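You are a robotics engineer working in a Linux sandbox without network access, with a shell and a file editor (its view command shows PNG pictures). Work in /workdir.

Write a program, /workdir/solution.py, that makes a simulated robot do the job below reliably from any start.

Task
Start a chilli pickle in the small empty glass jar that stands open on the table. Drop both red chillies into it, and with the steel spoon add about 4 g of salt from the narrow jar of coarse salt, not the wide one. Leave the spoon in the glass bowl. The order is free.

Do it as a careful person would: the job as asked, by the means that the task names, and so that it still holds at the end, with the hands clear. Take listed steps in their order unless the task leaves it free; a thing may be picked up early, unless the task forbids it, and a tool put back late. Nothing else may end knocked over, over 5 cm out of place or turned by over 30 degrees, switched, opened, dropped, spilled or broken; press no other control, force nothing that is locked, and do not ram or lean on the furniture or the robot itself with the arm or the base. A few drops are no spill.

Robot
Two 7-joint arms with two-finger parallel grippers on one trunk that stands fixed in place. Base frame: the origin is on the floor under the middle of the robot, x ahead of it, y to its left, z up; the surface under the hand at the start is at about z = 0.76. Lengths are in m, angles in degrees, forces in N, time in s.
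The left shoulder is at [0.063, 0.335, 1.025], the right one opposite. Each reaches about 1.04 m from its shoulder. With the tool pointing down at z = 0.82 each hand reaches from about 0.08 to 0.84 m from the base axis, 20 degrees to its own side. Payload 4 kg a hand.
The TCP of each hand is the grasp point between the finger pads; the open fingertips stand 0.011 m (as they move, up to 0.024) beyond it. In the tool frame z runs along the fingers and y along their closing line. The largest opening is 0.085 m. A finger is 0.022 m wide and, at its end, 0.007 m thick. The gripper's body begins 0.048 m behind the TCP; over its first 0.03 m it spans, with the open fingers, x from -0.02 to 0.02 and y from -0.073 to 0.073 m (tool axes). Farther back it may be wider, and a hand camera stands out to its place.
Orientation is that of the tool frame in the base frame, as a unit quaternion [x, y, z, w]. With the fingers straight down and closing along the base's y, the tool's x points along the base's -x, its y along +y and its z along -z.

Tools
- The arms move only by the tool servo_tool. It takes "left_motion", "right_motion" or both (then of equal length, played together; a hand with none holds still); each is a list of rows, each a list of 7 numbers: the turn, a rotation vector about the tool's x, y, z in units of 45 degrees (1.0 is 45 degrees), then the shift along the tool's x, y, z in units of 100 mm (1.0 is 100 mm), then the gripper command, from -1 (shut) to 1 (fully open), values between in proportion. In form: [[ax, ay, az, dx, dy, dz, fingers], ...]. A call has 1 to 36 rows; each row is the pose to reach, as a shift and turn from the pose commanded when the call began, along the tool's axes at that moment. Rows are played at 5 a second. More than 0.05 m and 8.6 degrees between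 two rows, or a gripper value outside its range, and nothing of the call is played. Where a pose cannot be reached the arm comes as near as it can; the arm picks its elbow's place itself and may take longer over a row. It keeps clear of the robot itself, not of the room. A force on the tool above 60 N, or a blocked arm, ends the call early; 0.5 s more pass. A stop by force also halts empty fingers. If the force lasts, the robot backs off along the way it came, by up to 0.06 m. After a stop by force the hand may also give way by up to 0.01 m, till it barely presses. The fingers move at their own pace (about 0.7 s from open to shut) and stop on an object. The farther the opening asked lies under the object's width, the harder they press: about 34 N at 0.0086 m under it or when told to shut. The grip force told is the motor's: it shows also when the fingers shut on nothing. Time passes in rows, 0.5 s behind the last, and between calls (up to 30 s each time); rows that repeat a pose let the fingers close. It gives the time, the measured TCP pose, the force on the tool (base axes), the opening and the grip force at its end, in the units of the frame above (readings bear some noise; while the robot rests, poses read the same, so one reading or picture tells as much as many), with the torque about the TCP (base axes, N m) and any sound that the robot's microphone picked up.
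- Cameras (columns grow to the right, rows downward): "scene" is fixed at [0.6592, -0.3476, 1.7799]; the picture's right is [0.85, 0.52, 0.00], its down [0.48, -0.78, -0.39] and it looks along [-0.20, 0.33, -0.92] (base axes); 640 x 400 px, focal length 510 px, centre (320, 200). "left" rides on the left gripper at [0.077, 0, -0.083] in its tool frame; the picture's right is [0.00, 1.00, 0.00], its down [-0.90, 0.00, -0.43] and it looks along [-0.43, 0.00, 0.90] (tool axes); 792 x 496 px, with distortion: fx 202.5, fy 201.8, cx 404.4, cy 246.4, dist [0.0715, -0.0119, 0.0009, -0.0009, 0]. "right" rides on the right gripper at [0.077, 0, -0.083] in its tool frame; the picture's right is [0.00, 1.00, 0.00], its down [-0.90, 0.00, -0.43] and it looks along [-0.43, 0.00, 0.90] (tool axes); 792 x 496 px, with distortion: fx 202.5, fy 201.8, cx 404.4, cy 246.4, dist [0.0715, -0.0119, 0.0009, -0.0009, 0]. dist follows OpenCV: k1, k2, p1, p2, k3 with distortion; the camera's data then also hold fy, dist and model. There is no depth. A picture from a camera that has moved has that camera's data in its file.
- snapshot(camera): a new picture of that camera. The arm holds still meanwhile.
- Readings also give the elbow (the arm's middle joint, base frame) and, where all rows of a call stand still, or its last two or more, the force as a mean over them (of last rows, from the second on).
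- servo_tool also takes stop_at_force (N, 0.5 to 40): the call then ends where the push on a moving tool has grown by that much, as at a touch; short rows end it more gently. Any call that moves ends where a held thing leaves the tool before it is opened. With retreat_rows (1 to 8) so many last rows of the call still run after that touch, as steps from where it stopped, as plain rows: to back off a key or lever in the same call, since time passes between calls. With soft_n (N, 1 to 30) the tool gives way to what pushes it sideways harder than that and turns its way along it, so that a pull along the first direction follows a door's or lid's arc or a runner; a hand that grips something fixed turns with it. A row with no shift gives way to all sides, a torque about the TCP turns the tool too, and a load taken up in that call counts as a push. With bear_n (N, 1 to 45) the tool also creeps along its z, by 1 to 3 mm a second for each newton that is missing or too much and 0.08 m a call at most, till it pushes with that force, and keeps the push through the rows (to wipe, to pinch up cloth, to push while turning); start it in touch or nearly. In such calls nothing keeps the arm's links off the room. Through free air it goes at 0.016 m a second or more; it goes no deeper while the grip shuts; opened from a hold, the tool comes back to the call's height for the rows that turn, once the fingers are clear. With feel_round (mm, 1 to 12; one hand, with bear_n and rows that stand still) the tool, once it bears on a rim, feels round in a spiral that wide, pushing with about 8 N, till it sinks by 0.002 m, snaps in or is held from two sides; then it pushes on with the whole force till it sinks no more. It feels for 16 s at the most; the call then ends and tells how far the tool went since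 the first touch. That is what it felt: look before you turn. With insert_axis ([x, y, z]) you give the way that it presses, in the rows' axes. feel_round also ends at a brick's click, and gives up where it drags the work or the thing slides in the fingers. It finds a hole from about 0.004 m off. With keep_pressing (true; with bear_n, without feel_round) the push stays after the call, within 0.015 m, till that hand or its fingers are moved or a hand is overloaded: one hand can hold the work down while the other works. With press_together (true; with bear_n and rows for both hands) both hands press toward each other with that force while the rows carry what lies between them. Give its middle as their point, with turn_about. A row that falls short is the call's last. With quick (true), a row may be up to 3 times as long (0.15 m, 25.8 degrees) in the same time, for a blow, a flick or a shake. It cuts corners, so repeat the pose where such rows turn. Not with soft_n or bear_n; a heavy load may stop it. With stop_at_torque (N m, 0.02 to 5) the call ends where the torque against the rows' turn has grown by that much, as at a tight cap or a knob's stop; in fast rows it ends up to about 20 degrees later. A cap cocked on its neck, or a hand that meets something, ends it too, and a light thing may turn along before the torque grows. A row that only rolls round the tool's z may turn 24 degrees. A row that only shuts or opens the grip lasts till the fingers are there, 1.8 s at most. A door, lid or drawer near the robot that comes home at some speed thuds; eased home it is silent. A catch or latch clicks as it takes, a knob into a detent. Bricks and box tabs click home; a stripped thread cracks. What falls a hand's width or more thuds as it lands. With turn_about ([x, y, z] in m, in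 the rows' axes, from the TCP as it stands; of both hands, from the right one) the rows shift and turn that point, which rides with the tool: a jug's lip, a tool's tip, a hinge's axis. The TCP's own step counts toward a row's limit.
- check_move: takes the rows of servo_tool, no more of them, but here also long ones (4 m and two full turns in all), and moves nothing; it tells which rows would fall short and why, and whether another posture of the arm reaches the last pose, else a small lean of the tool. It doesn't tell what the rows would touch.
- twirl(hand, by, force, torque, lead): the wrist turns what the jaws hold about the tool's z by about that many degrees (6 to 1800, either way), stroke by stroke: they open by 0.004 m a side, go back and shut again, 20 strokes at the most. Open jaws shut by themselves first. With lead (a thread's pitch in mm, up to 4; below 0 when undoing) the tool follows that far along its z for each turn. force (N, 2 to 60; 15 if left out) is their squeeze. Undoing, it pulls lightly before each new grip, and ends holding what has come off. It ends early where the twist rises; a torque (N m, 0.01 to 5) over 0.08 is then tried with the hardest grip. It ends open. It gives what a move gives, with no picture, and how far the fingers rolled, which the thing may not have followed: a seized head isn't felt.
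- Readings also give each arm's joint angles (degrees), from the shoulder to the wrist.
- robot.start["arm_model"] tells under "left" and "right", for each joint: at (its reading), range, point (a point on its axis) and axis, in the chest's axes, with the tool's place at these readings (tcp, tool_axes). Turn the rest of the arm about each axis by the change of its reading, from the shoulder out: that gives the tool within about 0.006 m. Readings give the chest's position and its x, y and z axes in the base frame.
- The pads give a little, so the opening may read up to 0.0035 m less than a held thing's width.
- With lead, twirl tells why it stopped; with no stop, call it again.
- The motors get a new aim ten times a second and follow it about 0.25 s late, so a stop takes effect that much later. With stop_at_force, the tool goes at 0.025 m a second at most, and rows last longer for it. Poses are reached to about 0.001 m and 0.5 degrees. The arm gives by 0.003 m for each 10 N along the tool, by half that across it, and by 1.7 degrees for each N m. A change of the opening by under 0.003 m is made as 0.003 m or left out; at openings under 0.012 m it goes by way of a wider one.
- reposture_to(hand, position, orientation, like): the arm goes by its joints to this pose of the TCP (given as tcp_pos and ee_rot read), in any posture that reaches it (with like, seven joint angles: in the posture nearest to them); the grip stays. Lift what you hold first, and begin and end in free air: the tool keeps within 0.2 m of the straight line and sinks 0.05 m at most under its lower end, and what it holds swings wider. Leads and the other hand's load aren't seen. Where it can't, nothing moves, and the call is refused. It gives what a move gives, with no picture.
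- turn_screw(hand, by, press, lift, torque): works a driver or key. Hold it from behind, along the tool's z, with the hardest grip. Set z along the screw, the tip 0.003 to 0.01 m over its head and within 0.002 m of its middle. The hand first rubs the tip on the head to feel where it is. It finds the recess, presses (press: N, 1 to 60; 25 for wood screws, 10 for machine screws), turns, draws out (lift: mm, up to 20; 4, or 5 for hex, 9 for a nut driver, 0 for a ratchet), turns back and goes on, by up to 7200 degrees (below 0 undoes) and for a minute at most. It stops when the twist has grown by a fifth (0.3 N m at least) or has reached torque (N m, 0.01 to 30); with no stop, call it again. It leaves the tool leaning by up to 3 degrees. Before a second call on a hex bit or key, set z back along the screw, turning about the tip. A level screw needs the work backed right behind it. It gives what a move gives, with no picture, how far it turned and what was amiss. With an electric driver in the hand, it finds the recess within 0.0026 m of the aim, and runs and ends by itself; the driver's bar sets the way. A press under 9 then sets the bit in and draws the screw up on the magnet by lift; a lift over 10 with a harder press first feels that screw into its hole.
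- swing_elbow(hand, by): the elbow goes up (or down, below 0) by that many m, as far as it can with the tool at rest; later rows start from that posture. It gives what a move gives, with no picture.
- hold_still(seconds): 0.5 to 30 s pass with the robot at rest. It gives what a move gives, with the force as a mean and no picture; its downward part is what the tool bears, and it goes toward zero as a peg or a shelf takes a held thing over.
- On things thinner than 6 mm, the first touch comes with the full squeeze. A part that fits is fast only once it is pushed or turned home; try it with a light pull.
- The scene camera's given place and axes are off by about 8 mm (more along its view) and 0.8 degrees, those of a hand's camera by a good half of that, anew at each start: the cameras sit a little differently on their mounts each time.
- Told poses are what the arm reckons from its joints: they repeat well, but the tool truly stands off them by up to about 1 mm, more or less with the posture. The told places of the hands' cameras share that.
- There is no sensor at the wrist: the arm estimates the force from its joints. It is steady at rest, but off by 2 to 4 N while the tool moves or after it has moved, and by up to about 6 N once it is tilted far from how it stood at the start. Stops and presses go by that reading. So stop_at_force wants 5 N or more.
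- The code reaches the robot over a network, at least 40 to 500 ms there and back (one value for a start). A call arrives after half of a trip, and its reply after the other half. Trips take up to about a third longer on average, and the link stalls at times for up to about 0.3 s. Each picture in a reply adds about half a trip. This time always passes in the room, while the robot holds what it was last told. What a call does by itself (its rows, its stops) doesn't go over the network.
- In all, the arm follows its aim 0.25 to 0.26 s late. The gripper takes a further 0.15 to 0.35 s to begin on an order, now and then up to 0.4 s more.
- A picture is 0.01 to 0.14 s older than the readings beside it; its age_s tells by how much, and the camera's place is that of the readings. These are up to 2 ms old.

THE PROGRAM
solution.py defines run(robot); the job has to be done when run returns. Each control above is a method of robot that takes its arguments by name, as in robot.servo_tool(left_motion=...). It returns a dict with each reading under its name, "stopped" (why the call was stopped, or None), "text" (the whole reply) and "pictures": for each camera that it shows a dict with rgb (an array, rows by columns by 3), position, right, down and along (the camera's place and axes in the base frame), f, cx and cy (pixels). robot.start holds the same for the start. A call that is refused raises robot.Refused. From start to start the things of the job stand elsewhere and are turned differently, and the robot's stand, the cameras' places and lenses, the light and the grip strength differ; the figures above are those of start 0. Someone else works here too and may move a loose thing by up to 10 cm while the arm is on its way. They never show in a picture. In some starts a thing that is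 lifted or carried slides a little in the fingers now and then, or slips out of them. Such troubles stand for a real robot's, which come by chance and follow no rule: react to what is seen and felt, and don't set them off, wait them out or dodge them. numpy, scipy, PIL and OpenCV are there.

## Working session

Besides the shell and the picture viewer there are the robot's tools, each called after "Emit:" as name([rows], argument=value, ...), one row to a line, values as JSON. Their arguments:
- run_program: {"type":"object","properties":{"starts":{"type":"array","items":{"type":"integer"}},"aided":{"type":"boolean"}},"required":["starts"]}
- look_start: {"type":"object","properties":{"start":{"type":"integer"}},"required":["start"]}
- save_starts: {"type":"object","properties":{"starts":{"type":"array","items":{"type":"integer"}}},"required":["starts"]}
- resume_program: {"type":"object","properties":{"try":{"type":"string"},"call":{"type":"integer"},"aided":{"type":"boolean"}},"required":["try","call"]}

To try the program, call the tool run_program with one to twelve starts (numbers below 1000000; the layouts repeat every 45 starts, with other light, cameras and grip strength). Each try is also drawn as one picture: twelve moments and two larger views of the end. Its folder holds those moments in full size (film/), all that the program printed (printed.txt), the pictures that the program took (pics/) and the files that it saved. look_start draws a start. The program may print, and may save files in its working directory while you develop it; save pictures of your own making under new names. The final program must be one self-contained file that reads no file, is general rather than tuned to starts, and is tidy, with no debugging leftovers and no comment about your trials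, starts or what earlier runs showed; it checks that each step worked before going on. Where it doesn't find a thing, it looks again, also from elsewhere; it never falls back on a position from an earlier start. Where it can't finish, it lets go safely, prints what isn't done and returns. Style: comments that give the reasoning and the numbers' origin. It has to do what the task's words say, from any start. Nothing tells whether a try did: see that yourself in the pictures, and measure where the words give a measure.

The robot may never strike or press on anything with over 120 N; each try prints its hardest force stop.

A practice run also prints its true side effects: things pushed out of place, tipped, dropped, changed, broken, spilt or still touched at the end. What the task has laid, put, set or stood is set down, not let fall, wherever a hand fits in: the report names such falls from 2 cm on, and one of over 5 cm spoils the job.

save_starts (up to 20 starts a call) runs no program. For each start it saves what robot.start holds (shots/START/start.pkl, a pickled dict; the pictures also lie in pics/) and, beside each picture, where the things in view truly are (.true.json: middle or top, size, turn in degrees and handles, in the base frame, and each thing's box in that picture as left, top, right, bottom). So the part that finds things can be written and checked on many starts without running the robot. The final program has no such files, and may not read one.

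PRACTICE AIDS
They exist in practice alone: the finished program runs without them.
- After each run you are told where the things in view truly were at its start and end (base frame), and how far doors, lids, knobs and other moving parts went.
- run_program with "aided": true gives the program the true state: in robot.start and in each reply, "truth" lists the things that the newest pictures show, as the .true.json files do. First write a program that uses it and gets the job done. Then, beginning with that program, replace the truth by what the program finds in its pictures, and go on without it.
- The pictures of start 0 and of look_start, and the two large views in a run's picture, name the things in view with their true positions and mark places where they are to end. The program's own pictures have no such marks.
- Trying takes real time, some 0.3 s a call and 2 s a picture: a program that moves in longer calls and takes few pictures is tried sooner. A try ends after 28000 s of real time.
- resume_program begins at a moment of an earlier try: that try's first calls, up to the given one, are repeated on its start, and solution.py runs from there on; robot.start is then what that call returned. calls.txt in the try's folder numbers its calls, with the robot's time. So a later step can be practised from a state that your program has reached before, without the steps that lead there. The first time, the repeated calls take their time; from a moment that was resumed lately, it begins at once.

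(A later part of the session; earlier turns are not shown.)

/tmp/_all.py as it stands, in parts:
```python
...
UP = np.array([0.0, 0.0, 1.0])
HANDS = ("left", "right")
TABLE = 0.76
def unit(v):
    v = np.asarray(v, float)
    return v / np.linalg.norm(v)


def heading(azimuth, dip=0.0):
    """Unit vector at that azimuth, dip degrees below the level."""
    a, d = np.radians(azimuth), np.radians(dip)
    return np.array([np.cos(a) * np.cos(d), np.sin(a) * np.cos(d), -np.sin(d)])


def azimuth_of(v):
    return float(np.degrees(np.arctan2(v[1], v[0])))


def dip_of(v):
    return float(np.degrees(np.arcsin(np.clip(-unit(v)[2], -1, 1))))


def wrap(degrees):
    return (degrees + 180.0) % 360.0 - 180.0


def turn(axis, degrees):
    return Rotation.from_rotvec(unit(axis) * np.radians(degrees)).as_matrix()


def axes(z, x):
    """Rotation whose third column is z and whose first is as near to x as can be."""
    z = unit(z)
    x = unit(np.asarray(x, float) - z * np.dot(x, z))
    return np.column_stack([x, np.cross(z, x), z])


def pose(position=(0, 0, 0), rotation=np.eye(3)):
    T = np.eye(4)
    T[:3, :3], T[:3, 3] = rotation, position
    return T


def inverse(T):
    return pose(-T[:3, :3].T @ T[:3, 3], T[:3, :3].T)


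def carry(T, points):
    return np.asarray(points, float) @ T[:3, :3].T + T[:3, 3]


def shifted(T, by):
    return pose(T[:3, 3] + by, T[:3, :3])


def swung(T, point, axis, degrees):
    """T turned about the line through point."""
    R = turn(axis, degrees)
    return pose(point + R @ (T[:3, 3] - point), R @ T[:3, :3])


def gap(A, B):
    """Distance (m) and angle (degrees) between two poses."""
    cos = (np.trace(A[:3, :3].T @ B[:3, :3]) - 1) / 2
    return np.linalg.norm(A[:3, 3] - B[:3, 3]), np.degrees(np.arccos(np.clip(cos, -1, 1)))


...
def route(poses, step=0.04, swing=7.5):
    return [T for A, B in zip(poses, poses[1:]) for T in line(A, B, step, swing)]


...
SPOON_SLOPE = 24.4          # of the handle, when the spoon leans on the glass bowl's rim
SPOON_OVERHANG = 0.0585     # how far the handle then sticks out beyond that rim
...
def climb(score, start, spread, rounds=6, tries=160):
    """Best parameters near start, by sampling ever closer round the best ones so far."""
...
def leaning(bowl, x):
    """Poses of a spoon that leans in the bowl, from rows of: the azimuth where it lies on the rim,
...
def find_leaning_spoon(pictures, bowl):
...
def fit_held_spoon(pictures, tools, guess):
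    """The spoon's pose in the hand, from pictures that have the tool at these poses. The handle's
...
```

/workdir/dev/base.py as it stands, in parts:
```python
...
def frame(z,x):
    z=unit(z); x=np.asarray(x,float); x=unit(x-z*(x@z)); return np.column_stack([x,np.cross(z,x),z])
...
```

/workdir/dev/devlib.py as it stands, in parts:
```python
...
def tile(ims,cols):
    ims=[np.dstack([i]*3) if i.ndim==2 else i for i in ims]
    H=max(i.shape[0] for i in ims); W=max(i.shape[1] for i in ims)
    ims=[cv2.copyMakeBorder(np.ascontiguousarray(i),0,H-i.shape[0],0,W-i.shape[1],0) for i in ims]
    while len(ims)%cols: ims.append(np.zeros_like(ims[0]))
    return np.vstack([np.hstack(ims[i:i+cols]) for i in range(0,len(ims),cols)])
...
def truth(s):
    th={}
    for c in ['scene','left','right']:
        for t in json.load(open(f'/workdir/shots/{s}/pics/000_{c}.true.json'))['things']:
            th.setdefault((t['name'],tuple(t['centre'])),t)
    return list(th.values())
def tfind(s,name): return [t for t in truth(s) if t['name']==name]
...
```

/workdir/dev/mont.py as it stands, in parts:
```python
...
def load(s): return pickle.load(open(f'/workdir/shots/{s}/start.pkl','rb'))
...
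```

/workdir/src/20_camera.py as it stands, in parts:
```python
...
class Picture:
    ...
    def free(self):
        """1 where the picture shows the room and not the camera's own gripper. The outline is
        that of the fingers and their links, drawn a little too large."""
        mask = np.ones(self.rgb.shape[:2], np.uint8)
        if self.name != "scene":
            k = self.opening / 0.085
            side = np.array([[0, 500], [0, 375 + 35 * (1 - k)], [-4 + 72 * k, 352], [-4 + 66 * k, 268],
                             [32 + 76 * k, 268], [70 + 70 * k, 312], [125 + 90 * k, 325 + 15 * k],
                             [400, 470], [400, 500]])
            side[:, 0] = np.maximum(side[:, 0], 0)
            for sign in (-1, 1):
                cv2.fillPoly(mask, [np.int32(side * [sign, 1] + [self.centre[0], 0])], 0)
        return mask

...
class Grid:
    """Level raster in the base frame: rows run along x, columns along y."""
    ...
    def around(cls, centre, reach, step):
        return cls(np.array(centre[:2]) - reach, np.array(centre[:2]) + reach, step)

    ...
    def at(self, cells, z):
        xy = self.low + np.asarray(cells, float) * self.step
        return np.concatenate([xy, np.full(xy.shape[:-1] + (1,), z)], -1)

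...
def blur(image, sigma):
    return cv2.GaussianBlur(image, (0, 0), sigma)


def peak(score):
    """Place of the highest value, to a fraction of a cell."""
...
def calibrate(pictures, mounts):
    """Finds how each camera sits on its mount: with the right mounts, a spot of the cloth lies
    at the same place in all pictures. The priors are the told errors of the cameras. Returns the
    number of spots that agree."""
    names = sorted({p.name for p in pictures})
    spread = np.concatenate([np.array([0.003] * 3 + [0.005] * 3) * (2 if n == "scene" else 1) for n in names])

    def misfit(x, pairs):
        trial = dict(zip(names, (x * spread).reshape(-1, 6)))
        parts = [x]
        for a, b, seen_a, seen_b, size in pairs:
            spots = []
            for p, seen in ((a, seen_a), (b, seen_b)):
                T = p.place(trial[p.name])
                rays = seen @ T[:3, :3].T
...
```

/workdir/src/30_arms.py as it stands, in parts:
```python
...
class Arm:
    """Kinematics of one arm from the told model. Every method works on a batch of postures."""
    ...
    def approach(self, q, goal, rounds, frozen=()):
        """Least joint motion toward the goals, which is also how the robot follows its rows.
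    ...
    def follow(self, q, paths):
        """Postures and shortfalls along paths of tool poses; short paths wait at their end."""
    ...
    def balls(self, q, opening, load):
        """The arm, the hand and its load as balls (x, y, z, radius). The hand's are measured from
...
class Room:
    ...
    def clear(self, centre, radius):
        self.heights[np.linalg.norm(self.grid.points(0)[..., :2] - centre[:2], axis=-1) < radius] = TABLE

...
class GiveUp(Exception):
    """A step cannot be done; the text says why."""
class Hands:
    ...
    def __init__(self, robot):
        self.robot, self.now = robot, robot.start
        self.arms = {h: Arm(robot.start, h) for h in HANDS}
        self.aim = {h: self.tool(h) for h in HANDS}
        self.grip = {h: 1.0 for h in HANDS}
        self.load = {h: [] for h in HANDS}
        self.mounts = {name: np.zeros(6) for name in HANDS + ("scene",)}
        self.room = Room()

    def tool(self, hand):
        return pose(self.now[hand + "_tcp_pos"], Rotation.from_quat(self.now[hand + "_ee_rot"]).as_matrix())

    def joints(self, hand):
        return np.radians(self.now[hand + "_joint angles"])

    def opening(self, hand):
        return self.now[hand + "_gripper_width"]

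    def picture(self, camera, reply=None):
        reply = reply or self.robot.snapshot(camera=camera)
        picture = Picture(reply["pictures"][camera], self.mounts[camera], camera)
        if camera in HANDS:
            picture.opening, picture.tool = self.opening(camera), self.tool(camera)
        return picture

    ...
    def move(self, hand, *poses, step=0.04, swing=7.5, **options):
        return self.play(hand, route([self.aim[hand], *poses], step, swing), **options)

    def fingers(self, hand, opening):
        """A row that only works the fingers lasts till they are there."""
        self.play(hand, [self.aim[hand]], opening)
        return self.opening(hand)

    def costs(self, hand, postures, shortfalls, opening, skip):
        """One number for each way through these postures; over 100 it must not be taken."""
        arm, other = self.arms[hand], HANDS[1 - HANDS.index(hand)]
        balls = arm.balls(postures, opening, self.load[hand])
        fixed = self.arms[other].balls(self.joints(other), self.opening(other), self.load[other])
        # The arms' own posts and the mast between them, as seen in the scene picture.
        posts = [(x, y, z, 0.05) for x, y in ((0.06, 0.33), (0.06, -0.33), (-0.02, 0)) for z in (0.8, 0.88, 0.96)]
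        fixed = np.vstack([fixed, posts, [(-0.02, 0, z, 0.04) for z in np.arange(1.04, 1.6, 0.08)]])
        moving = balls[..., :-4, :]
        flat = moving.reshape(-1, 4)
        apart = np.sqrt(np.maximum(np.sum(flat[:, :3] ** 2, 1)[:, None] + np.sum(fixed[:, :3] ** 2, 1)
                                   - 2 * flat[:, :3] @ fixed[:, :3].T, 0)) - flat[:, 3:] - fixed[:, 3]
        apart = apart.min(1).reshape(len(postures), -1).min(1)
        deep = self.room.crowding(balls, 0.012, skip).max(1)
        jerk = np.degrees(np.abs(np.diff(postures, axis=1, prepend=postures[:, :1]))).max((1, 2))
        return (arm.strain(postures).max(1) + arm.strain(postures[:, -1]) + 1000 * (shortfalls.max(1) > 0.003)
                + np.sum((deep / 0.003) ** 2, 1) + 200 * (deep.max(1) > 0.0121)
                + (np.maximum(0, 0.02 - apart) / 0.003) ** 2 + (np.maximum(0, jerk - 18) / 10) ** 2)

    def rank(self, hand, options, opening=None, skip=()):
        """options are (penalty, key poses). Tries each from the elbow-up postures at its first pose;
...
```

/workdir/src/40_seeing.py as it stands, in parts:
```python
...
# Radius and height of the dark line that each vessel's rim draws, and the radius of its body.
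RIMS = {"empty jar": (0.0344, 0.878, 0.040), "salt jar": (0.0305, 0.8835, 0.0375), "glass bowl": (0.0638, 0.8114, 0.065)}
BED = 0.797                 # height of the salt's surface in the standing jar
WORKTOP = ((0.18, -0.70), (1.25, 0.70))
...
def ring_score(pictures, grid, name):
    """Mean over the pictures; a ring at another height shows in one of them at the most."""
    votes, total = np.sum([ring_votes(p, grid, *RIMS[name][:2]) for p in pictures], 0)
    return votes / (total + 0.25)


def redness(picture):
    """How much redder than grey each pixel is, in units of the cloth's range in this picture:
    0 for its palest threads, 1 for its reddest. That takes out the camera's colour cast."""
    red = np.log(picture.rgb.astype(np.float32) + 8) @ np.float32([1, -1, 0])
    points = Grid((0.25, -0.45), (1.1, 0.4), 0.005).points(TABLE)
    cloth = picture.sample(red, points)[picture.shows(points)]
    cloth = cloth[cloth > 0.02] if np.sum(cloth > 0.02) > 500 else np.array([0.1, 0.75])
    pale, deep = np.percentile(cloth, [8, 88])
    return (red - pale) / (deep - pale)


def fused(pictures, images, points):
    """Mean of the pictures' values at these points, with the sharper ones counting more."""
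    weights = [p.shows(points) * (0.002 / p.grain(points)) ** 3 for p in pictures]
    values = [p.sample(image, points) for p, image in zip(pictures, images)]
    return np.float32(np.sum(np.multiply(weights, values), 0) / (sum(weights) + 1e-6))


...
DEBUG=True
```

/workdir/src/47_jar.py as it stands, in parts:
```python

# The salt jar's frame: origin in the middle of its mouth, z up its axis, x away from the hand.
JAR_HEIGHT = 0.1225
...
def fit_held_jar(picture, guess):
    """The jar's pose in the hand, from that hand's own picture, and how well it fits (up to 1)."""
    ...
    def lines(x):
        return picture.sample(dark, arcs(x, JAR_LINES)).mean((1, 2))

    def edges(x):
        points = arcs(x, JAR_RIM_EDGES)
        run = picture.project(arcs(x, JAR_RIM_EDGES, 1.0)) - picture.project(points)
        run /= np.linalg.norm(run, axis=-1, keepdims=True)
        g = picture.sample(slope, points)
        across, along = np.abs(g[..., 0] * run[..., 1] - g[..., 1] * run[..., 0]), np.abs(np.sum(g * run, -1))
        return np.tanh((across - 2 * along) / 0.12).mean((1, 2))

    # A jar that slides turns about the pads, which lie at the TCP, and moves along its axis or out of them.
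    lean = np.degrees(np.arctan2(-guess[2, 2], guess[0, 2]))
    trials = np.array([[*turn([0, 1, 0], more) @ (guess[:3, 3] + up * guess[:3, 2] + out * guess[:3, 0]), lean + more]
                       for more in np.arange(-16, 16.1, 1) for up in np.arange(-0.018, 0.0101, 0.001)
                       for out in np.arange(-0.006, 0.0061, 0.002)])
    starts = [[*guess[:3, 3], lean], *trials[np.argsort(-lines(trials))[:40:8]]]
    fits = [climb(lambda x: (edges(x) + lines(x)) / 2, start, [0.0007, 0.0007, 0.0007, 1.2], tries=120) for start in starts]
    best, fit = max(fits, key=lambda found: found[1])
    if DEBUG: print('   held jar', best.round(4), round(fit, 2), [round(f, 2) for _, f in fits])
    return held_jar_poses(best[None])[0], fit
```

```bash
cd /workdir && python3 - <<'E'
s=open('src/47_jar.py').read()
a=s.index("    starts = [[*guess"); b=s.index("    if DEBUG")
s=s[:a]+'''    starts, rough = [[*guess[:3, 3], lean]], lines(trials)
    for _ in range(6):
        starts.append(trials[np.argmax(rough)])
        rough[np.all(np.abs(trials - starts[-1]) < [0.0015, 1, 0.0015, 2.5], 1)] = -1

    def score(x):
        return (edges(x) + lines(x)) / 2

    fits = [climb(score, start, [0.0007, 0.0007, 0.0007, 1.2], tries=120) for start in starts]
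    fits = [climb(score, start, [0.0005, 0.0003, 0.0005, 1.0], tries=120) for start, _ in fits]
    best, fit = max(fits, key=lambda found: found[1])
'''+s[b:]
s=s.replace("np.arange(-0.018, 0.0101, 0.001)","np.arange(-0.022, 0.0101, 0.001)")
open('src/47_jar.py','w').write(s)

s=open('src/40_seeing.py').read()
s=s.replace('''def redness(picture):''','''def find_vessel(pictures, name, grid, apart=()):
    """The best place for that vessel's rim within the grid, and its score: about 0.5 for the real
    one, under 0.25 for chance. The salt jar must also show its white salt."""
    score = ring_score(pictures, grid, name)
    points = grid.points(BED)
    if name == "salt jar":
        white = np.clip((0.5 - fused(pictures, [redness(p) for p in pictures], points)) / 0.3, 0, 1)
        score *= 0.4 + 0.6 * blur(white, 0.01 / grid.step)
    for other in apart:
        score[np.linalg.norm(points[..., :2] - other[:2], axis=-1) < 0.06] = 0
    cell, best = peak(score)
    return grid.at(cell, RIMS[name][1]), best


def redness(picture):''')
open('src/40_seeing.py','w').write(s)

s=open('src/20_camera.py').read()
s=s.replace('''        if self.name != "scene":
            k = self.opening / 0.085
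            side = np.array([[0, 500], [0, 375 + 35 * (1 - k)], [-4 + 72 * k, 352], [-4 + 66 * k, 268],
                             [32 + 76 * k, 268], [70 + 70 * k, 312], [125 + 90 * k, 325 + 15 * k],
                             [400, 470], [400, 500]])
            side[:, 0] = np.maximum(side[:, 0], 0)
            for sign in (-1, 1):
                cv2.fillPoly(mask, [np.int32(side * [sign, 1] + [self.centre[0], 0])], 0)
''','''        k = self.opening / 0.085
        side = np.array([[0, 500], [0, 375 + 35 * (1 - k)], [-4 + 72 * k, 352], [-4 + 66 * k, 268], [32 + 76 * k, 268],
                         [70 + 70 * k, 312], [125 + 90 * k, 325 + 15 * k], [400, 470], [400, 500]])
        side[:, 0] = np.maximum(side[:, 0], 0)
        for sign in (-1, 1):
            cv2.fillPoly(mask, [np.int32(side * [sign, 1] + [self.centre[0], 0])], 0)
''')
s=s.replace('''    spread = np.concatenate([np.array([0.003] * 3 + [0.005] * 3) * (2 if n == "scene" else 1) for n in names])
''','''    spread = np.tile([0.003, 0.003, 0.006, 0.006, 0.006, 0.006], len(names))
''')
open('src/20_camera.py','w').write(s)

s=open('src/30_arms.py').read()
s=s.replace('''for name in HANDS + ("scene",)}''','''for name in HANDS}''')
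s=s.replace('''        if camera in HANDS:
            picture.opening, picture.tool = self.opening(camera), self.tool(camera)
''','''        picture.opening, picture.tool = self.opening(camera), self.tool(camera)
''')
s=s.replace('''        fixed = self.arms[other].balls(self.joints(other), self.opening(other), self.load[other])
''','''        fixed = self.arms[other].balls(self.joints(other), self.opening(other), self.load[other])
        if other in skip:
            fixed = fixed[:0]
''')
open('src/30_arms.py','w').write(s)
E
cat > src/60_job.py <<'E'


# ---------------------------------------------------------------- the job

SPOON_TIP = np.array([-0.004, 0, 0.168])
SPOON_BOWL = np.array([-0.004, 0, 0.140])
JAR_TILT = 75               # the salt heaps at about 45 degrees, so it gathers at the low wall and stays in
# Where the hands look from: position, azimuth and dip of the tool. The camera looks 25 degrees lower.
VIEWS = (("left", (0.48, 0.27, 1.04), -8, 56), ("right", (0.46, -0.22, 1.04), 15, 56),
         ("right", (0.68, -0.17, 1.02), 20, 42), ("left", (0.78, 0.25, 1.02), -12, 42))
MORE_VIEWS = (("left", (0.72, 0.45, 1.04), 20, 42), ("right", (0.70, -0.45, 1.04), -15, 42),
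              ("right", (0.55, -0.10, 1.06), 35, 65), ("left", (0.55, 0.10, 1.06), -35, 65))
REST = {"left": pose((0.52, 0.33, 1.05), axes(heading(0, 50), UP)), "right": pose((0.50, -0.30, 1.05), axes(heading(10, 40), UP))}


class Slipped(Exception):
    """A thing has left the fingers, or was never between them."""


def back(T, distance):
    return shifted(T, -distance * T[:3, 2])


def spoon_at(point, place, azimuth, dip, roll=0.0):
    """Pose of the spoon with that point of it at that place."""
    R = axes(heading(azimuth, dip), UP) @ turn([0, 0, 1], roll)
    return pose(place - R @ point, R)


def spoon_in_jar(jar, depth, low, slant, roll=0.0):
    """Pose of the spoon in the tilted jar: its tip so deep under the rim and so far from the axis
    toward the low wall, its handle steeper than the axis by slant."""
    axis = jar[:3, 2]
    down = -unit(UP - axis * axis[2])
    return spoon_at(SPOON_TIP, jar[:3, 3] - depth * axis + low * down, azimuth_of(-axis), dip_of(-axis) + slant, roll)


class Job(Hands):
    def __init__(self, robot):
        super().__init__(robot)
        self.pictures = [self.picture(h, robot.start) for h in HANDS]
        self.places = {}                        # middle of each vessel's rim
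        self.held = {h: None for h in HANDS}
        self.in_hand = {}                       # pose of the held thing in the tool frame
        self.width = {}                         # opening that the fingers read on it

    # -- moving with things in the hands

    def go(self, hand, *poses, **options):
        arrived = self.move(hand, *poses, **options)
        self.feel(hand, arrived)
        if not arrived:
            raise GiveUp("the %s hand was stopped (%s)" % (hand, self.now["stopped"]))

    def go_best(self, hand, options, **more):
        try:
            index = self.reach(hand, options, **more)
        except GiveUp:
            self.feel(hand, False)
            raise
        self.feel(hand, True)
        return index

    def feel(self, hand, arrived):
        """Fingers that have lost their thing shut further."""
        if self.held[hand] and not arrived:
            self.now = self.robot.hold_still(seconds=1.0)
        for h in HANDS:
            if self.held[h] and self.opening(h) < 0.6 * self.width[h]:
                name, self.held[h], self.load[h] = self.held[h], None, []
                raise Slipped("the %s slipped out of the %s hand" % (name, h))

    def grasp(self, hand, name, widths, in_hand, balls):
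        """Shuts the fingers; balls (x, y, z, radius) give the thing's bulk in its own frame."""
        width = self.fingers(hand, 0.0)
        if not widths[0] <= width <= widths[1]:
            self.fingers(hand, min(0.085, widths[1] + 0.02))
            self.go(hand, shifted(back(self.aim[hand], 0.06), 0.02 * UP))
            raise Slipped("the %s hand did not get hold of the %s" % (hand, name))
        self.held[hand], self.width[hand], self.in_hand[hand] = name, width, in_hand
        self.load[hand] = [(*carry(in_hand, ball[:3]), ball[3]) for ball in balls]

    def release(self, hand, opening):
        self.held[hand], self.load[hand] = None, []
        self.fingers(hand, opening)

    def holding(self, hand, thing):
        """The tool pose that has the held thing at this pose."""
        return thing @ inverse(self.in_hand[hand])

    def rest(self, hand):
        self.go_best(hand, [(0, [REST[hand]])], opening=None if self.held[hand] else 0.085)

    # -- looking

    def look_from(self, hand, position, azimuth, dip):
        self.go_best(hand, [(0, [pose(position, axes(heading(azimuth, dip), UP))])])
        return self.picture(hand)

    def note(self, name, place):
        self.places[name] = place
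        self.room.glass[name] = (place[0], place[1], RIMS[name][2], RIMS[name][1] + 0.001)
        self.room.clear(place, RIMS[name][2] + 0.03)

    def survey(self):
        """Looks over the table, sets the cameras right and finds the three vessels."""
        for views in (VIEWS, MORE_VIEWS):
            self.pictures += [self.look_from(*view) for view in views]
            calibrate(self.pictures[-8:], self.mounts)
            self.room.survey(self.pictures)
            for name in ("salt jar", "glass bowl", "empty jar"):
                others = [place for other, place in self.places.items() if other != name]
                place, score = find_vessel(self.pictures, name, Grid(*WORKTOP, 0.002), others)
                if DEBUG: print(name, place.round(4), round(score, 2))
                if score > 0.27:
                    self.note(name, place)
            if len(self.places) == 3:
                return

    def still_there(self, name, picture):
        """Checks a vessel's place in a new picture, and makes it more exact."""
        place, score = find_vessel([picture], name, Grid.around(self.places[name], 0.012, 0.001))
        if DEBUG: print('   check', name, (place - self.places[name]).round(4), round(score, 2))
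        if score > 0.22:
            self.note(name, place)
        return score > 0.22

    def find_again(self, name, hand):
        """A vessel is not where it was: it may have been moved by up to 0.1 m."""
        last, shoulder = self.places[name], self.arms[hand].shoulder
        toward = azimuth_of(last - shoulder)
        pictures = []
        self.go(hand, shifted(back(self.aim[hand], 0.03), UP * max(0, 1.0 - self.aim[hand][2, 3])))
        for turned, reach in ((-15, 0.15), (20, 0.15), (-35, 0.3), (40, 0.3)):
            options = [(abs(d - 0.16) * 20 + abs(turned - t) / 20,
                        [pose(last - d * heading(toward + t) + 0.16 * UP, axes(heading(toward + t, 35), UP))])
                       for d in (0.16, 0.22, 0.3) for t in (turned, turned / 2)]
            self.go_best(hand, options)
            pictures.append(self.picture(hand))
            others = [place for other, place in self.places.items() if other != name]
            place, score = find_vessel(pictures, name, Grid.around(last, reach, 0.0015), others)
            if DEBUG: print('   again', name, place.round(4), round(score, 2))
            if len(pictures) > 1 and score > 0.27:
                return self.note(name, place)
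        raise GiveUp("the %s is not to be seen" % name)

    def come_to(self, hand, name, options_for, **more):
        """Goes to the first pose of the best option for that vessel, and from there makes sure that it
        has not been moved meanwhile. Returns that option's poses for its exact place, and the picture."""
        for _ in range(4):
            index = self.go_best(hand, options_for(self.places[name]), **more)
            picture = self.picture(hand)
            if self.still_there(name, picture):
                return options_for(self.places[name])[index][1], picture
            self.find_again(name, hand)
        raise GiveUp("the %s does not stay in its place" % name)

    # -- the spoon

    SPOON_BALLS = [(0, 0, 0.07, 0.008), (0, 0, 0.1, 0.008), (-0.002, 0, 0.13, 0.016), (-0.002, 0, 0.153, 0.016)]

    def from_behind(self, spoon):
        """The right hand takes the handle's last 40 mm, in line with it; it keeps 15 mm from the bowl's rim."""
        grip = spoon @ pose((0, 0, 0.017))
        return [shifted(back(grip, 0.075), 0.02 * UP), back(grip, 0.05), grip, shifted(back(grip, 0.01), 0.09 * UP)]

    def see_spoon(self, pictures):
        spoon, fit = find_leaning_spoon(pictures, self.places["glass bowl"])
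        if fit < 0.25:
            raise GiveUp("the spoon is not to be seen in the glass bowl")
        for along in (0, 0.03):
            self.room.clear(carry(spoon, (0, 0, along)), 0.035)
        return spoon

    def turn_spoon(self, spoon, turns):
        """The left hand pinches the handle from above and turns the spoon round in its bowl by one
        of these (penalty, degrees). Returns the spoon's new pose."""
        bowl = self.places["glass bowl"]

        def keys(spoon, by, dip, side, swing):
            outward = azimuth_of(-spoon[:3, 2])
            z = heading(outward, dip)
            grip = pose(carry(spoon, (0, 0, 0.029)) - 0.014 * z, axes(z, side * heading(outward, dip - 90)))
            steps = np.linspace(0, by, 1 + int(np.ceil(abs(by) / swing)))
            arc = [swung(shifted(grip, 0.012 * UP), bowl, UP, step) for step in steps]
            return [back(grip, 0.07), grip, *arc, shifted(arc[-1], -0.0115 * UP), shifted(back(arc[-1], 0.05), 0.04 * UP)]

        ways = [(penalty + abs(dip - 70) / 10 + (side < 0), (by, dip, side))
                for penalty, by in turns for dip in (50, 60, 70, 85) for side in (1, -1)]
        index = self.go_best("left", [(p, keys(spoon, *way, 30)) for p, way in ways], opening=0.036, skip=("glass bowl",))
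        picture = self.picture("left")
        if not self.still_there("glass bowl", picture):
            self.find_again("glass bowl", "left")
            return self.see_spoon([self.picture("left")])
        bowl, spoon = self.places["glass bowl"], self.see_spoon([picture])
        _, grip, *arc, down, away = keys(spoon, *ways[index][1], 7.5)
        self.go("left", back(grip, 0.025), grip, step=0.015)
        self.grasp("left", "spoon", (0.009, 0.016), inverse(grip) @ spoon, [])
        self.go("left", arc[0], step=0.006)
        self.go("left", *arc[1:], swing=8)
        self.go("left", down, step=0.004)
        self.release("left", 0.036)
        self.go("left", away)
        return self.see_spoon([self.picture("left")])

    def take_spoon(self, spoon):
        """The scoop needs the spoon in line with the right hand. Where its handle points away from
        that hand, the left one turns it first."""
        for _ in range(5):
            bowl = self.places["glass bowl"]
            now = azimuth_of(-spoon[:3, 2])
            off = wrap(azimuth_of(self.arms["right"].shoulder - bowl) - now)
            turns = [0] + [wrap(off + more) for more in range(-45, 46, 15)]
            options = [(abs(wrap(by - off)) / 15, self.from_behind(swung(spoon, bowl, UP, by))) for by in turns]
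            ranked = self.rank("right", options, 0.036, ("glass bowl", "left"))
            if not ranked:
                raise GiveUp("the right hand cannot get at the spoon")
            costs = {turns[index]: cost for cost, index, _ in ranked[::-1]}
            if costs.get(0, np.inf) > ranked[0][0] + 8:
                good = sorted(costs, key=costs.get)[:3]
                whole = [(costs[by] + abs(by + more) / 90, by + more) for by in good for more in (0, -360 * np.sign(by))]
                partly = [(30, part * by) for _, by in whole[:2] for part in (0.35, 0.6)]
                spoon = self.turn_spoon(spoon, whole + partly)
                self.rest("left")
                continue
            self.go_best("right", [(0, self.from_behind(spoon))], opening=0.036, skip=("glass bowl",))
            picture = self.picture("right")
            if not self.still_there("glass bowl", picture):
                self.find_again("glass bowl", "right")
                spoon = self.see_spoon([self.picture("right")])
                continue
            spoon = self.see_spoon([picture])
            _, near, grip, up = self.from_behind(spoon)
            self.go("right", near, grip, step=0.015)
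            self.grasp("right", "spoon", (0.009, 0.016), inverse(grip) @ spoon, self.SPOON_BALLS)
            self.go("right", up, step=0.02)
            return self.rest("right")
        raise GiveUp("the spoon could not be taken")

    def see_held_spoon(self):
        picture = self.picture("right")
        seen, fit = fit_held_spoon([picture], [picture.tool], self.in_hand["right"])
        if fit > 0.2:
            self.in_hand["right"] = seen

    def lay_spoon_down(self):
        """Leans the spoon in the glass bowl, 1 mm over where it will rest."""
        self.see_held_spoon()

        def options(bowl):
            toward = azimuth_of(self.arms["right"].shoulder - bowl)
            rests = leaning(bowl, np.array([[toward + more, 0, SPOON_OVERHANG, SPOON_SLOPE, 0.001] for more in range(-45, 46, 15)]))
            grips = [self.holding("right", rest) for rest in rests]
            return [(abs(k - 3), [shifted(back(grip, 0.01), 0.09 * UP), shifted(grip, 0.015 * UP), grip, back(grip, 0.05),
                                  shifted(back(grip, 0.07), 0.08 * UP)]) for k, grip in enumerate(grips)]

        (_, near, grip, *away), _ = self.come_to("right", "glass bowl", options, skip=("glass bowl",))
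        self.go("right", near, step=0.02)
        self.go("right", grip, step=0.005)
        self.release("right", 0.036)
        self.go("right", *away, step=0.025)

    # -- the salt jar

    def take_salt_jar(self):
        """From the side and low down, near its centre of mass, where the 3.5 N of its weight cannot
        turn it between the pads. The palm stays just clear of the glass."""
        def options(rim):
            toward = azimuth_of(rim - self.arms["left"].shoulder)
            found = []
            for more, dip, rise in itertools.product(range(-60, 61, 12), (20, 26), (0.0, 0.05)):
                short = 0.002 if dip == 20 else 0.0055
                grip = pose([*rim[:2], TABLE + 0.052] - short * heading(toward + more), axes(heading(toward + more, dip), UP))
                found.append((abs(more) / 25 + (dip - 20) / 3 + rise * 10,
                              [shifted(back(grip, 0.095), (0.015 + rise) * UP), shifted(back(grip, 0.05), rise / 2 * UP),
                               grip, shifted(grip, 0.13 * UP)]))
            return found

        (_, near, grip, up), _ = self.come_to("left", "salt jar", options, opening=0.085, skip=("salt jar",))
        self.go("left", near, grip, step=0.015, stop_at_force=None) if False else self.go("left", near, grip, step=0.015)
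        self.home = pose([*self.places["salt jar"][:2], TABLE + JAR_HEIGHT], axes(UP, grip[:3, 2]))
        self.grasp("left", "salt jar", (0.069, 0.079), inverse(grip) @ self.home, [(0, 0, -0.085, 0.04), (0, 0, -0.03, 0.04)])
        del self.room.glass["salt jar"]
        self.go("left", up, step=0.02)

    def see_held_jar(self):
        picture = self.picture("left")
        seen, fit = fit_held_jar(picture, self.in_hand["left"])
        if fit > 0.4:
            self.in_hand["left"] = seen
        return picture

    def put_salt_jar_back(self):
        """To the place and the turn that it had. It is lowered till the table takes it."""
        high = shifted(self.home, 0.14 * UP)
        self.go_best("left", [(0, [self.holding("left", high)])], steady=True)
        self.go("left", self.holding("left", shifted(self.home, 0.025 * UP)), step=0.025)
        self.see_held_jar()
        self.go("left", self.holding("left", shifted(self.home, 0.006 * UP)), step=0.008)
        self.move("left", self.holding("left", shifted(self.home, -0.002 * UP)), step=0.002, stop_at_force=8)
        self.release("left", 0.085)
        self.note("salt jar", self.home[:3, 3])
        here = self.aim["left"]
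        self.go("left", back(here, 0.05), shifted(back(here, 0.095), 0.065 * UP), step=0.02)

    # -- the salt

    def stations(self):
        """Places to hold the tilted jar, as (penalty, upright pose, tilted pose). It tilts toward the
        right hand, and the left one ends half above it, so that its camera sees into the spoon."""
        found = []
        for x, y, more in itertools.product((0.58, 0.66, 0.74), (0.08, 0.16, 0.24), (-15, 0, 15)):
            middle = np.array([x, y, 0.985])
            forward = azimuth_of(middle - self.arms["left"].shoulder) + more
            upright = pose(middle + 0.06 * UP, axes(UP, heading(forward)))
            tilted = swung(upright, middle, heading(forward), JAR_TILT)
            found.append((0, upright, swung(tilted, middle, tilted[:3, 2], -JAR_ROLL)))
        return found

    def scoop_keys(self, jar, depth):
        keys = ((-0.03, 0, 0), (0, 0, 5), (0.045, 0.016, 15), (0.058, 0.0295, 15), (depth, 0.0295, 15),
                (depth - 0.002, 0.012, 0), (0.07, -0.004, -10), (0.025, 0.003, -10), (-0.03, 0.003, -12))
        return [self.holding("right", spoon_in_jar(jar, *key)) for key in keys]

    def choose_station(self):
        stations = self.stations()
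        costs = np.zeros(len(stations))
        for hand, options in (
                ("left", [(p, [self.holding("left", upright), self.holding("left", tilted)]) for p, upright, tilted in stations]),
                ("right", [(0, self.scoop_keys(tilted, 0.08)) for _, _, tilted in stations])):
            arm = self.arms[hand]
            paths = [route([self.aim[hand]] + keys, 0.04, 10) for _, keys in options]
            costs += self.costs(hand, *arm.follow(np.tile(self.joints(hand), (len(paths), 1)), paths), self.opening(hand), HANDS)
        if DEBUG: print('   stations', np.sort(costs)[:6].round(1), stations[np.argmin(costs)][1][:3, 3].round(2), round(azimuth_of(stations[np.argmin(costs)][1][:3, 0])))
        if costs.min() >= 100:
            raise GiveUp("the two hands have no place to work together")
        return stations[np.argmin(costs)][1:]

    def dump_options(self, rim):
        """The spoon comes level over the mouth, dips its bowl into it and rolls over."""
        found = []
        toward = azimuth_of(rim - self.arms["right"].shoulder)
        for more, roll in itertools.product(range(-45, 46, 15), (-110, 110)):
            keys = [spoon_at(SPOON_BOWL, rim + rise * UP, toward + more, dip, share * roll)
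                    for rise, dip, share in ((0.04, 5, 0), (0.018, 5, 0), (0.006, 20, 0), (-0.006, 35, 0.15), (-0.006, 35, 0.55),
                                             (-0.006, 35, 1), (0.04, 35, 1))]
            found.append((abs(more) / 25, [self.holding("right", key) for key in keys]))
        return found


JAR_ROLL = 50
E
sed -i 's/        self.go("left", near, grip, step=0.015, stop_at_force=None) if False else self.go("left", near, grip, step=0.015)/        self.go("left", near, grip, step=0.015)/' src/60_job.py
cat > exp/e10.py <<'E'

def status(J, tag):
    print(tag, J.now['time_s'], *[np.round(J.now[h + '_joint angles']).astype(int).tolist() for h in HANDS], J.opening('left'), J.opening('right'))

def run(robot):
    np.set_printoptions(suppress=True)
    J = Job(robot)
    J.survey(); status(J, 'survey')
    spoon = J.see_spoon(J.pictures)
    J.take_spoon(spoon); status(J, 'spoon')
    J.see_held_spoon()
    J.take_salt_jar(); status(J, 'jar')
    J.see_held_jar()
    upright, tilted = J.choose_station()
    for k, depth in enumerate(DEPTHS):
        J.go('left', J.holding('left', upright), J.holding('left', tilted), swing=6); status(J, 'tilted')
        J.go('right', J.scoop_keys(tilted, 0.08)[0])
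        J.see_held_jar(); J.see_held_spoon()
        jar = J.tool('left') @ J.in_hand['left']
        keys = J.scoop_keys(jar, depth)
        J.go('right', J.holding('right', spoon_in_jar(jar, 0.025, 0.003, -10)), step=0.015); J.picture('left')
        J.go('right', *keys[2:4], step=0.01, swing=4)
        J.go('right', *keys[4:7], step=0.005, swing=4)
        J.go('right', keys[7], step=0.01); J.picture('left'); status(J, 'scooped')
        J.go('right', J.holding('right', spoon_in_jar(jar, 0.015, 0.008, -10)), step=0.01); J.picture('left')
        J.go('right', keys[8], step=0.015); J.picture('right')
        J.go('left', J.holding('left', upright), swing=6)
        J.go_best('left', [(0, [J.holding('left', pose((0.62, 0.42, 1.04), axes(UP, heading(5))))])], steady=True)
        if k == 0:
            keys, _ = J.come_to('right', 'empty jar', J.dump_options, skip=('empty jar',), steady=True, step=0.025, swing=5)
        else:
            keys = J.dump_options(np.array([*SPILL, 0.80]))[6][1]
            J.go('right', keys[0], step=0.025, swing=5)
        J.go('right', *keys[1:-1], step=0.008, swing=7); status(J, 'dumped')
        J.go('right', keys[-1], step=0.02)
        if k == 0:
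            rim = J.places['empty jar']
            toward = azimuth_of(keys[-1][:3, 2]); roll = -90 if keys[-1][2, 1] * -1 < 0 else 90
            opts = []
            for dip in (30, 38):
                for roll in (-90, 90):
                    R = axes(heading(toward, dip), UP) @ turn([0, 0, 1], roll)
                    opts.append((abs(dip - 38) / 8, [pose([*rim[:2], 1.0] - R @ [0.077, 0, -0.083], R)]))
            J.go_best('right', opts, steady=True); J.picture('right'); status(J, 'count')
        J.rest('right')
    J.put_salt_jar_back(); status(J, 'back')
    for place, z in ((J.places['empty jar'], 0.915), (SPILL, 0.86)):
        toward = azimuth_of(place[:2] - J.arms['left'].shoulder[:2])
        opts = [(abs(m) / 20 + abs(dip - 55) / 10, [pose([*place[:2], z + 0.11] - R @ [0.077, 0, -0.083], R)]) for m in (-30, 0, 30) for dip in (40, 55) for R in [axes(heading(toward + m, dip), UP)]]
        J.go_best('left', opts); J.picture('left')
    J.rest('left')
    J.lay_spoon_down(); status(J, 'laid')
    J.see_spoon([J.picture('right')])
    r = robot.snapshot(camera='scene')
    print([t for t in r.get('truth', []) if t['name'] in ('empty jar', 'salt jar', 'spoon')], r['text'][:600])
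DEPTHS = (0.080, 0.076)
SPILL = np.array([0.62, -0.12])
E
cat > dev/mock.py <<'E'
class MockRobot:
    """kinematics only; pictures come from a survey run, perception is patched by mockjob()"""
    class Refused(Exception): pass
    def __init__(s,n):
        s.start=pickle.load(open(f'/workdir/shots/{n}/start.pkl','rb')); s.now=dict(s.start); s.t=0; s.n=n
        s.arms={h:Arm(s.start,h) for h in HANDS}; s.q={h:np.radians(s.start[h+'_joint angles']) for h in HANDS}
        s.cmd={h:s.arms[h].forward(s.q[h])[0] for h in HANDS}; s.log=[]; s.block={h:0 for h in HANDS}; s.reposes=0; s.pics=0; s.now['stopped']=None
    def read(s):
        for h in HANDS:
            T=s.arms[h].forward(s.q[h])[0]; s.now[h+'_tcp_pos']=T[:3,3]; s.now[h+'_ee_rot']=Rotation.from_matrix(T[:3,:3]).as_quat(); s.now[h+'_joint angles']=np.degrees(s.q[h])
        s.now['time_s']=round(s.t,1); return dict(s.now)
    def snapshot(s,camera): s.t+=.4; s.pics+=1; return dict(s.start,text='')
    def hold_still(s,seconds): s.t+=seconds; return s.read()
    def servo_tool(s,**k):
        for h in HANDS:
            if h+'_motion' in k:
                rows=k[h+'_motion']; assert 1<=len(rows)<=36
                P=[s.cmd[h]@pose(np.array(r[3:6])*.1,Rotation.from_rotvec(np.array(r[:3])*np.pi/4).as_matrix()) for r in rows]
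                for A,B in zip([s.cmd[h]]+P,P):
                    d,a=gap(A,B); assert d<=0.05 and a<=8.6,(d,a)
                qs,e=s.arms[h].follow(s.q[h][None],[route([s.cmd[h]]+P,0.02,4)]); s.q[h]=qs[0,-1]; s.cmd[h]=P[-1]
                if e.max()>0.003: print('   MOCK short',h,e.max(),np.degrees(s.q[h]).round()); s.cmd[h]=s.arms[h].forward(s.q[h])[0]
                s.now[h+'_gripper_width']=max(s.block[h],(rows[-1][6]+1)*0.0425); s.t+=len(rows)*.2+.9
        return s.read()
    def reposture_to(s,hand,position,orientation,like):
        T=pose(position,Rotation.from_quat(orientation).as_matrix()); q=s.arms[hand].approach(np.radians(like)[None],T[None],10)[0][0]
        s.t+=1+np.degrees(abs(q-s.q[hand]).max())/20; s.q[hand]=q; s.cmd[hand]=T; s.reposes+=1; return s.read()
def _survey(self):
    n=self.robot.n
    for v in VIEWS: self.look_from(*v)
    self.room.heights[:]=TABLE; P=self.room.grid.points(0)[...,:2]; T=truth(n)
    for t in T:
        if t['name'] not in RIMS and t['name'] not in('spoon','chilli') and t['foot_top_z'][1]>0.775 and max(t['size'][:2])<0.3:
            m=np.linalg.norm(P-t['centre'][:2],axis=-1)<min(t['size'][:2])/2+0.01; self.room.heights[m]=np.maximum(self.room.heights[m],min(0.885,t['foot_top_z'][1]+0.015))
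    b=tfind(n,'glass bowl')[0]; R=turn(UP,b['yaw']+90); bc=np.array(b['centre'])
    for off,r,top in(((.192,.287),.068,.885),((-.148,.007),.045,.82),((-.098,.247),.08,.80),((.07,.27),.04,.83)):
        self.room.heights[np.linalg.norm(P-(bc+R@[*off,0])[:2],axis=-1)<r]=top
    for name in RIMS: self.note(name,np.array([*tfind(n,name)[0]['centre'][:2],RIMS[name][1]]))
    self.robot.spoon=leaning(self.places['glass bowl'],np.array([[b['yaw']+90+6.7,6.5,.0585,24.4,0]]))[0]
def _grasp(self,hand,name,widths,in_hand,balls):
    self.robot.block[hand]=sum(widths)/2; _g(self,hand,name,widths,in_hand,balls)
def _release(self,hand,opening):
    if self.held[hand]=='spoon': self.robot.spoon=self.tool(hand)@self.in_hand[hand]
    self.robot.block[hand]=0; _r(self,hand,opening)
_g,_r=Job.grasp,Job.release
Job.survey=_survey; Job.grasp=_grasp; Job.release=_release
Job.still_there=lambda s,n,p:True
Job.see_spoon=lambda s,p:s.robot.spoon
Job.see_held_spoon=lambda s:s.picture('right'); Job.see_held_jar=lambda s:s.picture('left')
E
cat > /tmp/t.py <<'E'
exec(open('/workdir/dev/devlib.py').read()); exec(open('/workdir/dev/mock.py').read()); exec(open('/workdir/exp/e10.py').read())
import traceback
for n in map(int,sys.argv[1:]):
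    r=MockRobot(n); t=time.time(); print('== start',n)
    try: run(r)
    except GiveUp as e: print('GIVEUP',e, traceback.extract_tb(e.__traceback__)[1].lineno,[f.name for f in traceback.extract_tb(e.__traceback__)])
    print('reposes',r.reposes,'pics',r.pics,'cpu',round(time.time()-t,1))
E
python3 /tmp/t.py 1 6
```

```text
== start 1
survey 16.2 [-1, 32, -7, 87, -12, 13, 19] [2, 23, -12, 104, -16, 6, 24] 0.085 0.085
spoon 50.2 [-2, -1, -1, 122, -1, 20, 1] [40, -8, 39, 135, -48, 4, 58] 0.085 0.0125
jar 59.2 [3, 44, -1, 108, 1, -42, 1] [40, -8, 39, 135, -48, 4, 58] 0.07400000000000001 0.0125
   stations [4.  4.4 4.7 5.2 5.2 5.6] [0.66 0.08 1.04] -23
tilted 64.7 [22, 28, -7, 94, 36, 24, 45] [40, -8, 39, 135, -48, 4, 58] 0.07400000000000001 0.0125
scooped 78.6 [22, 28, -7, 94, 36, 24, 45] [128, -86, 95, 116, -16, 3, 105] 0.07400000000000001 0.0125
dumped 97.6 [-11, 31, 4, 138, 11, -60, -4] [147, -91, 72, 115, -59, -66, 25] 0.07400000000000001 0.0125
count 104.2 [-11, 31, 4, 138, 11, -60, -4] [169, -97, 55, 71, -59, -69, -101] 0.07400000000000001 0.0125
tilted 123.7 [21, 29, -8, 94, 36, 24, 45] [57, -12, 52, 135, 46, 4, -36] 0.07400000000000001 0.0125
scooped 137.4 [21, 29, -8, 94, 36, 24, 45] [129, -77, 104, 116, 104, -14, -19] 0.07400000000000001 0.0125
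   MOCK short right 0.047944311991259266 [ 151. -106.  138.  145.   42. -110.   82.]
GIVEUP the right hand was stopped (None) 33 ['<module>', 'run', 'go']
reposes 0 pics 24 cpu 1.9
== start 6
survey 16.6 [-2, 32, -9, 87, -7, 13, 15] [5, 23, -8, 104, -30, 7, 37] 0.085 0.085
spoon 49.0 [-2, -1, -2, 122, -1, 20, 1] [45, -9, 43, 135, -36, 3, 46] 0.085 0.0125
jar 58.8 [12, 61, -1, 64, 1, -15, 0] [45, -9, 43, 135, -36, 3, 46] 0.07400000000000001 0.0125
   stations [3.8 4.  4.2 4.4 4.5 4.5] [0.66 0.08 1.04] -23
tilted 64.7 [20, 29, -9, 94, 38, 25, 43] [45, -9, 43, 135, -36, 3, 46] 0.07400000000000001 0.0125
scooped 78.6 [20, 29, -9, 94, 38, 25, 43] [128, -87, 94, 116, 0, 4, 89] 0.07400000000000001 0.0125
dumped 98.2 [-9, 31, 7, 138, 12, -60, -6] [165, -103, 57, 110, -38, -94, 20] 0.07400000000000001 0.0125
GIVEUP the right hand did not get through 44 ['<module>', 'run', 'go_best', 'reach']
reposes 0 pics 17 cpu 1.7
```

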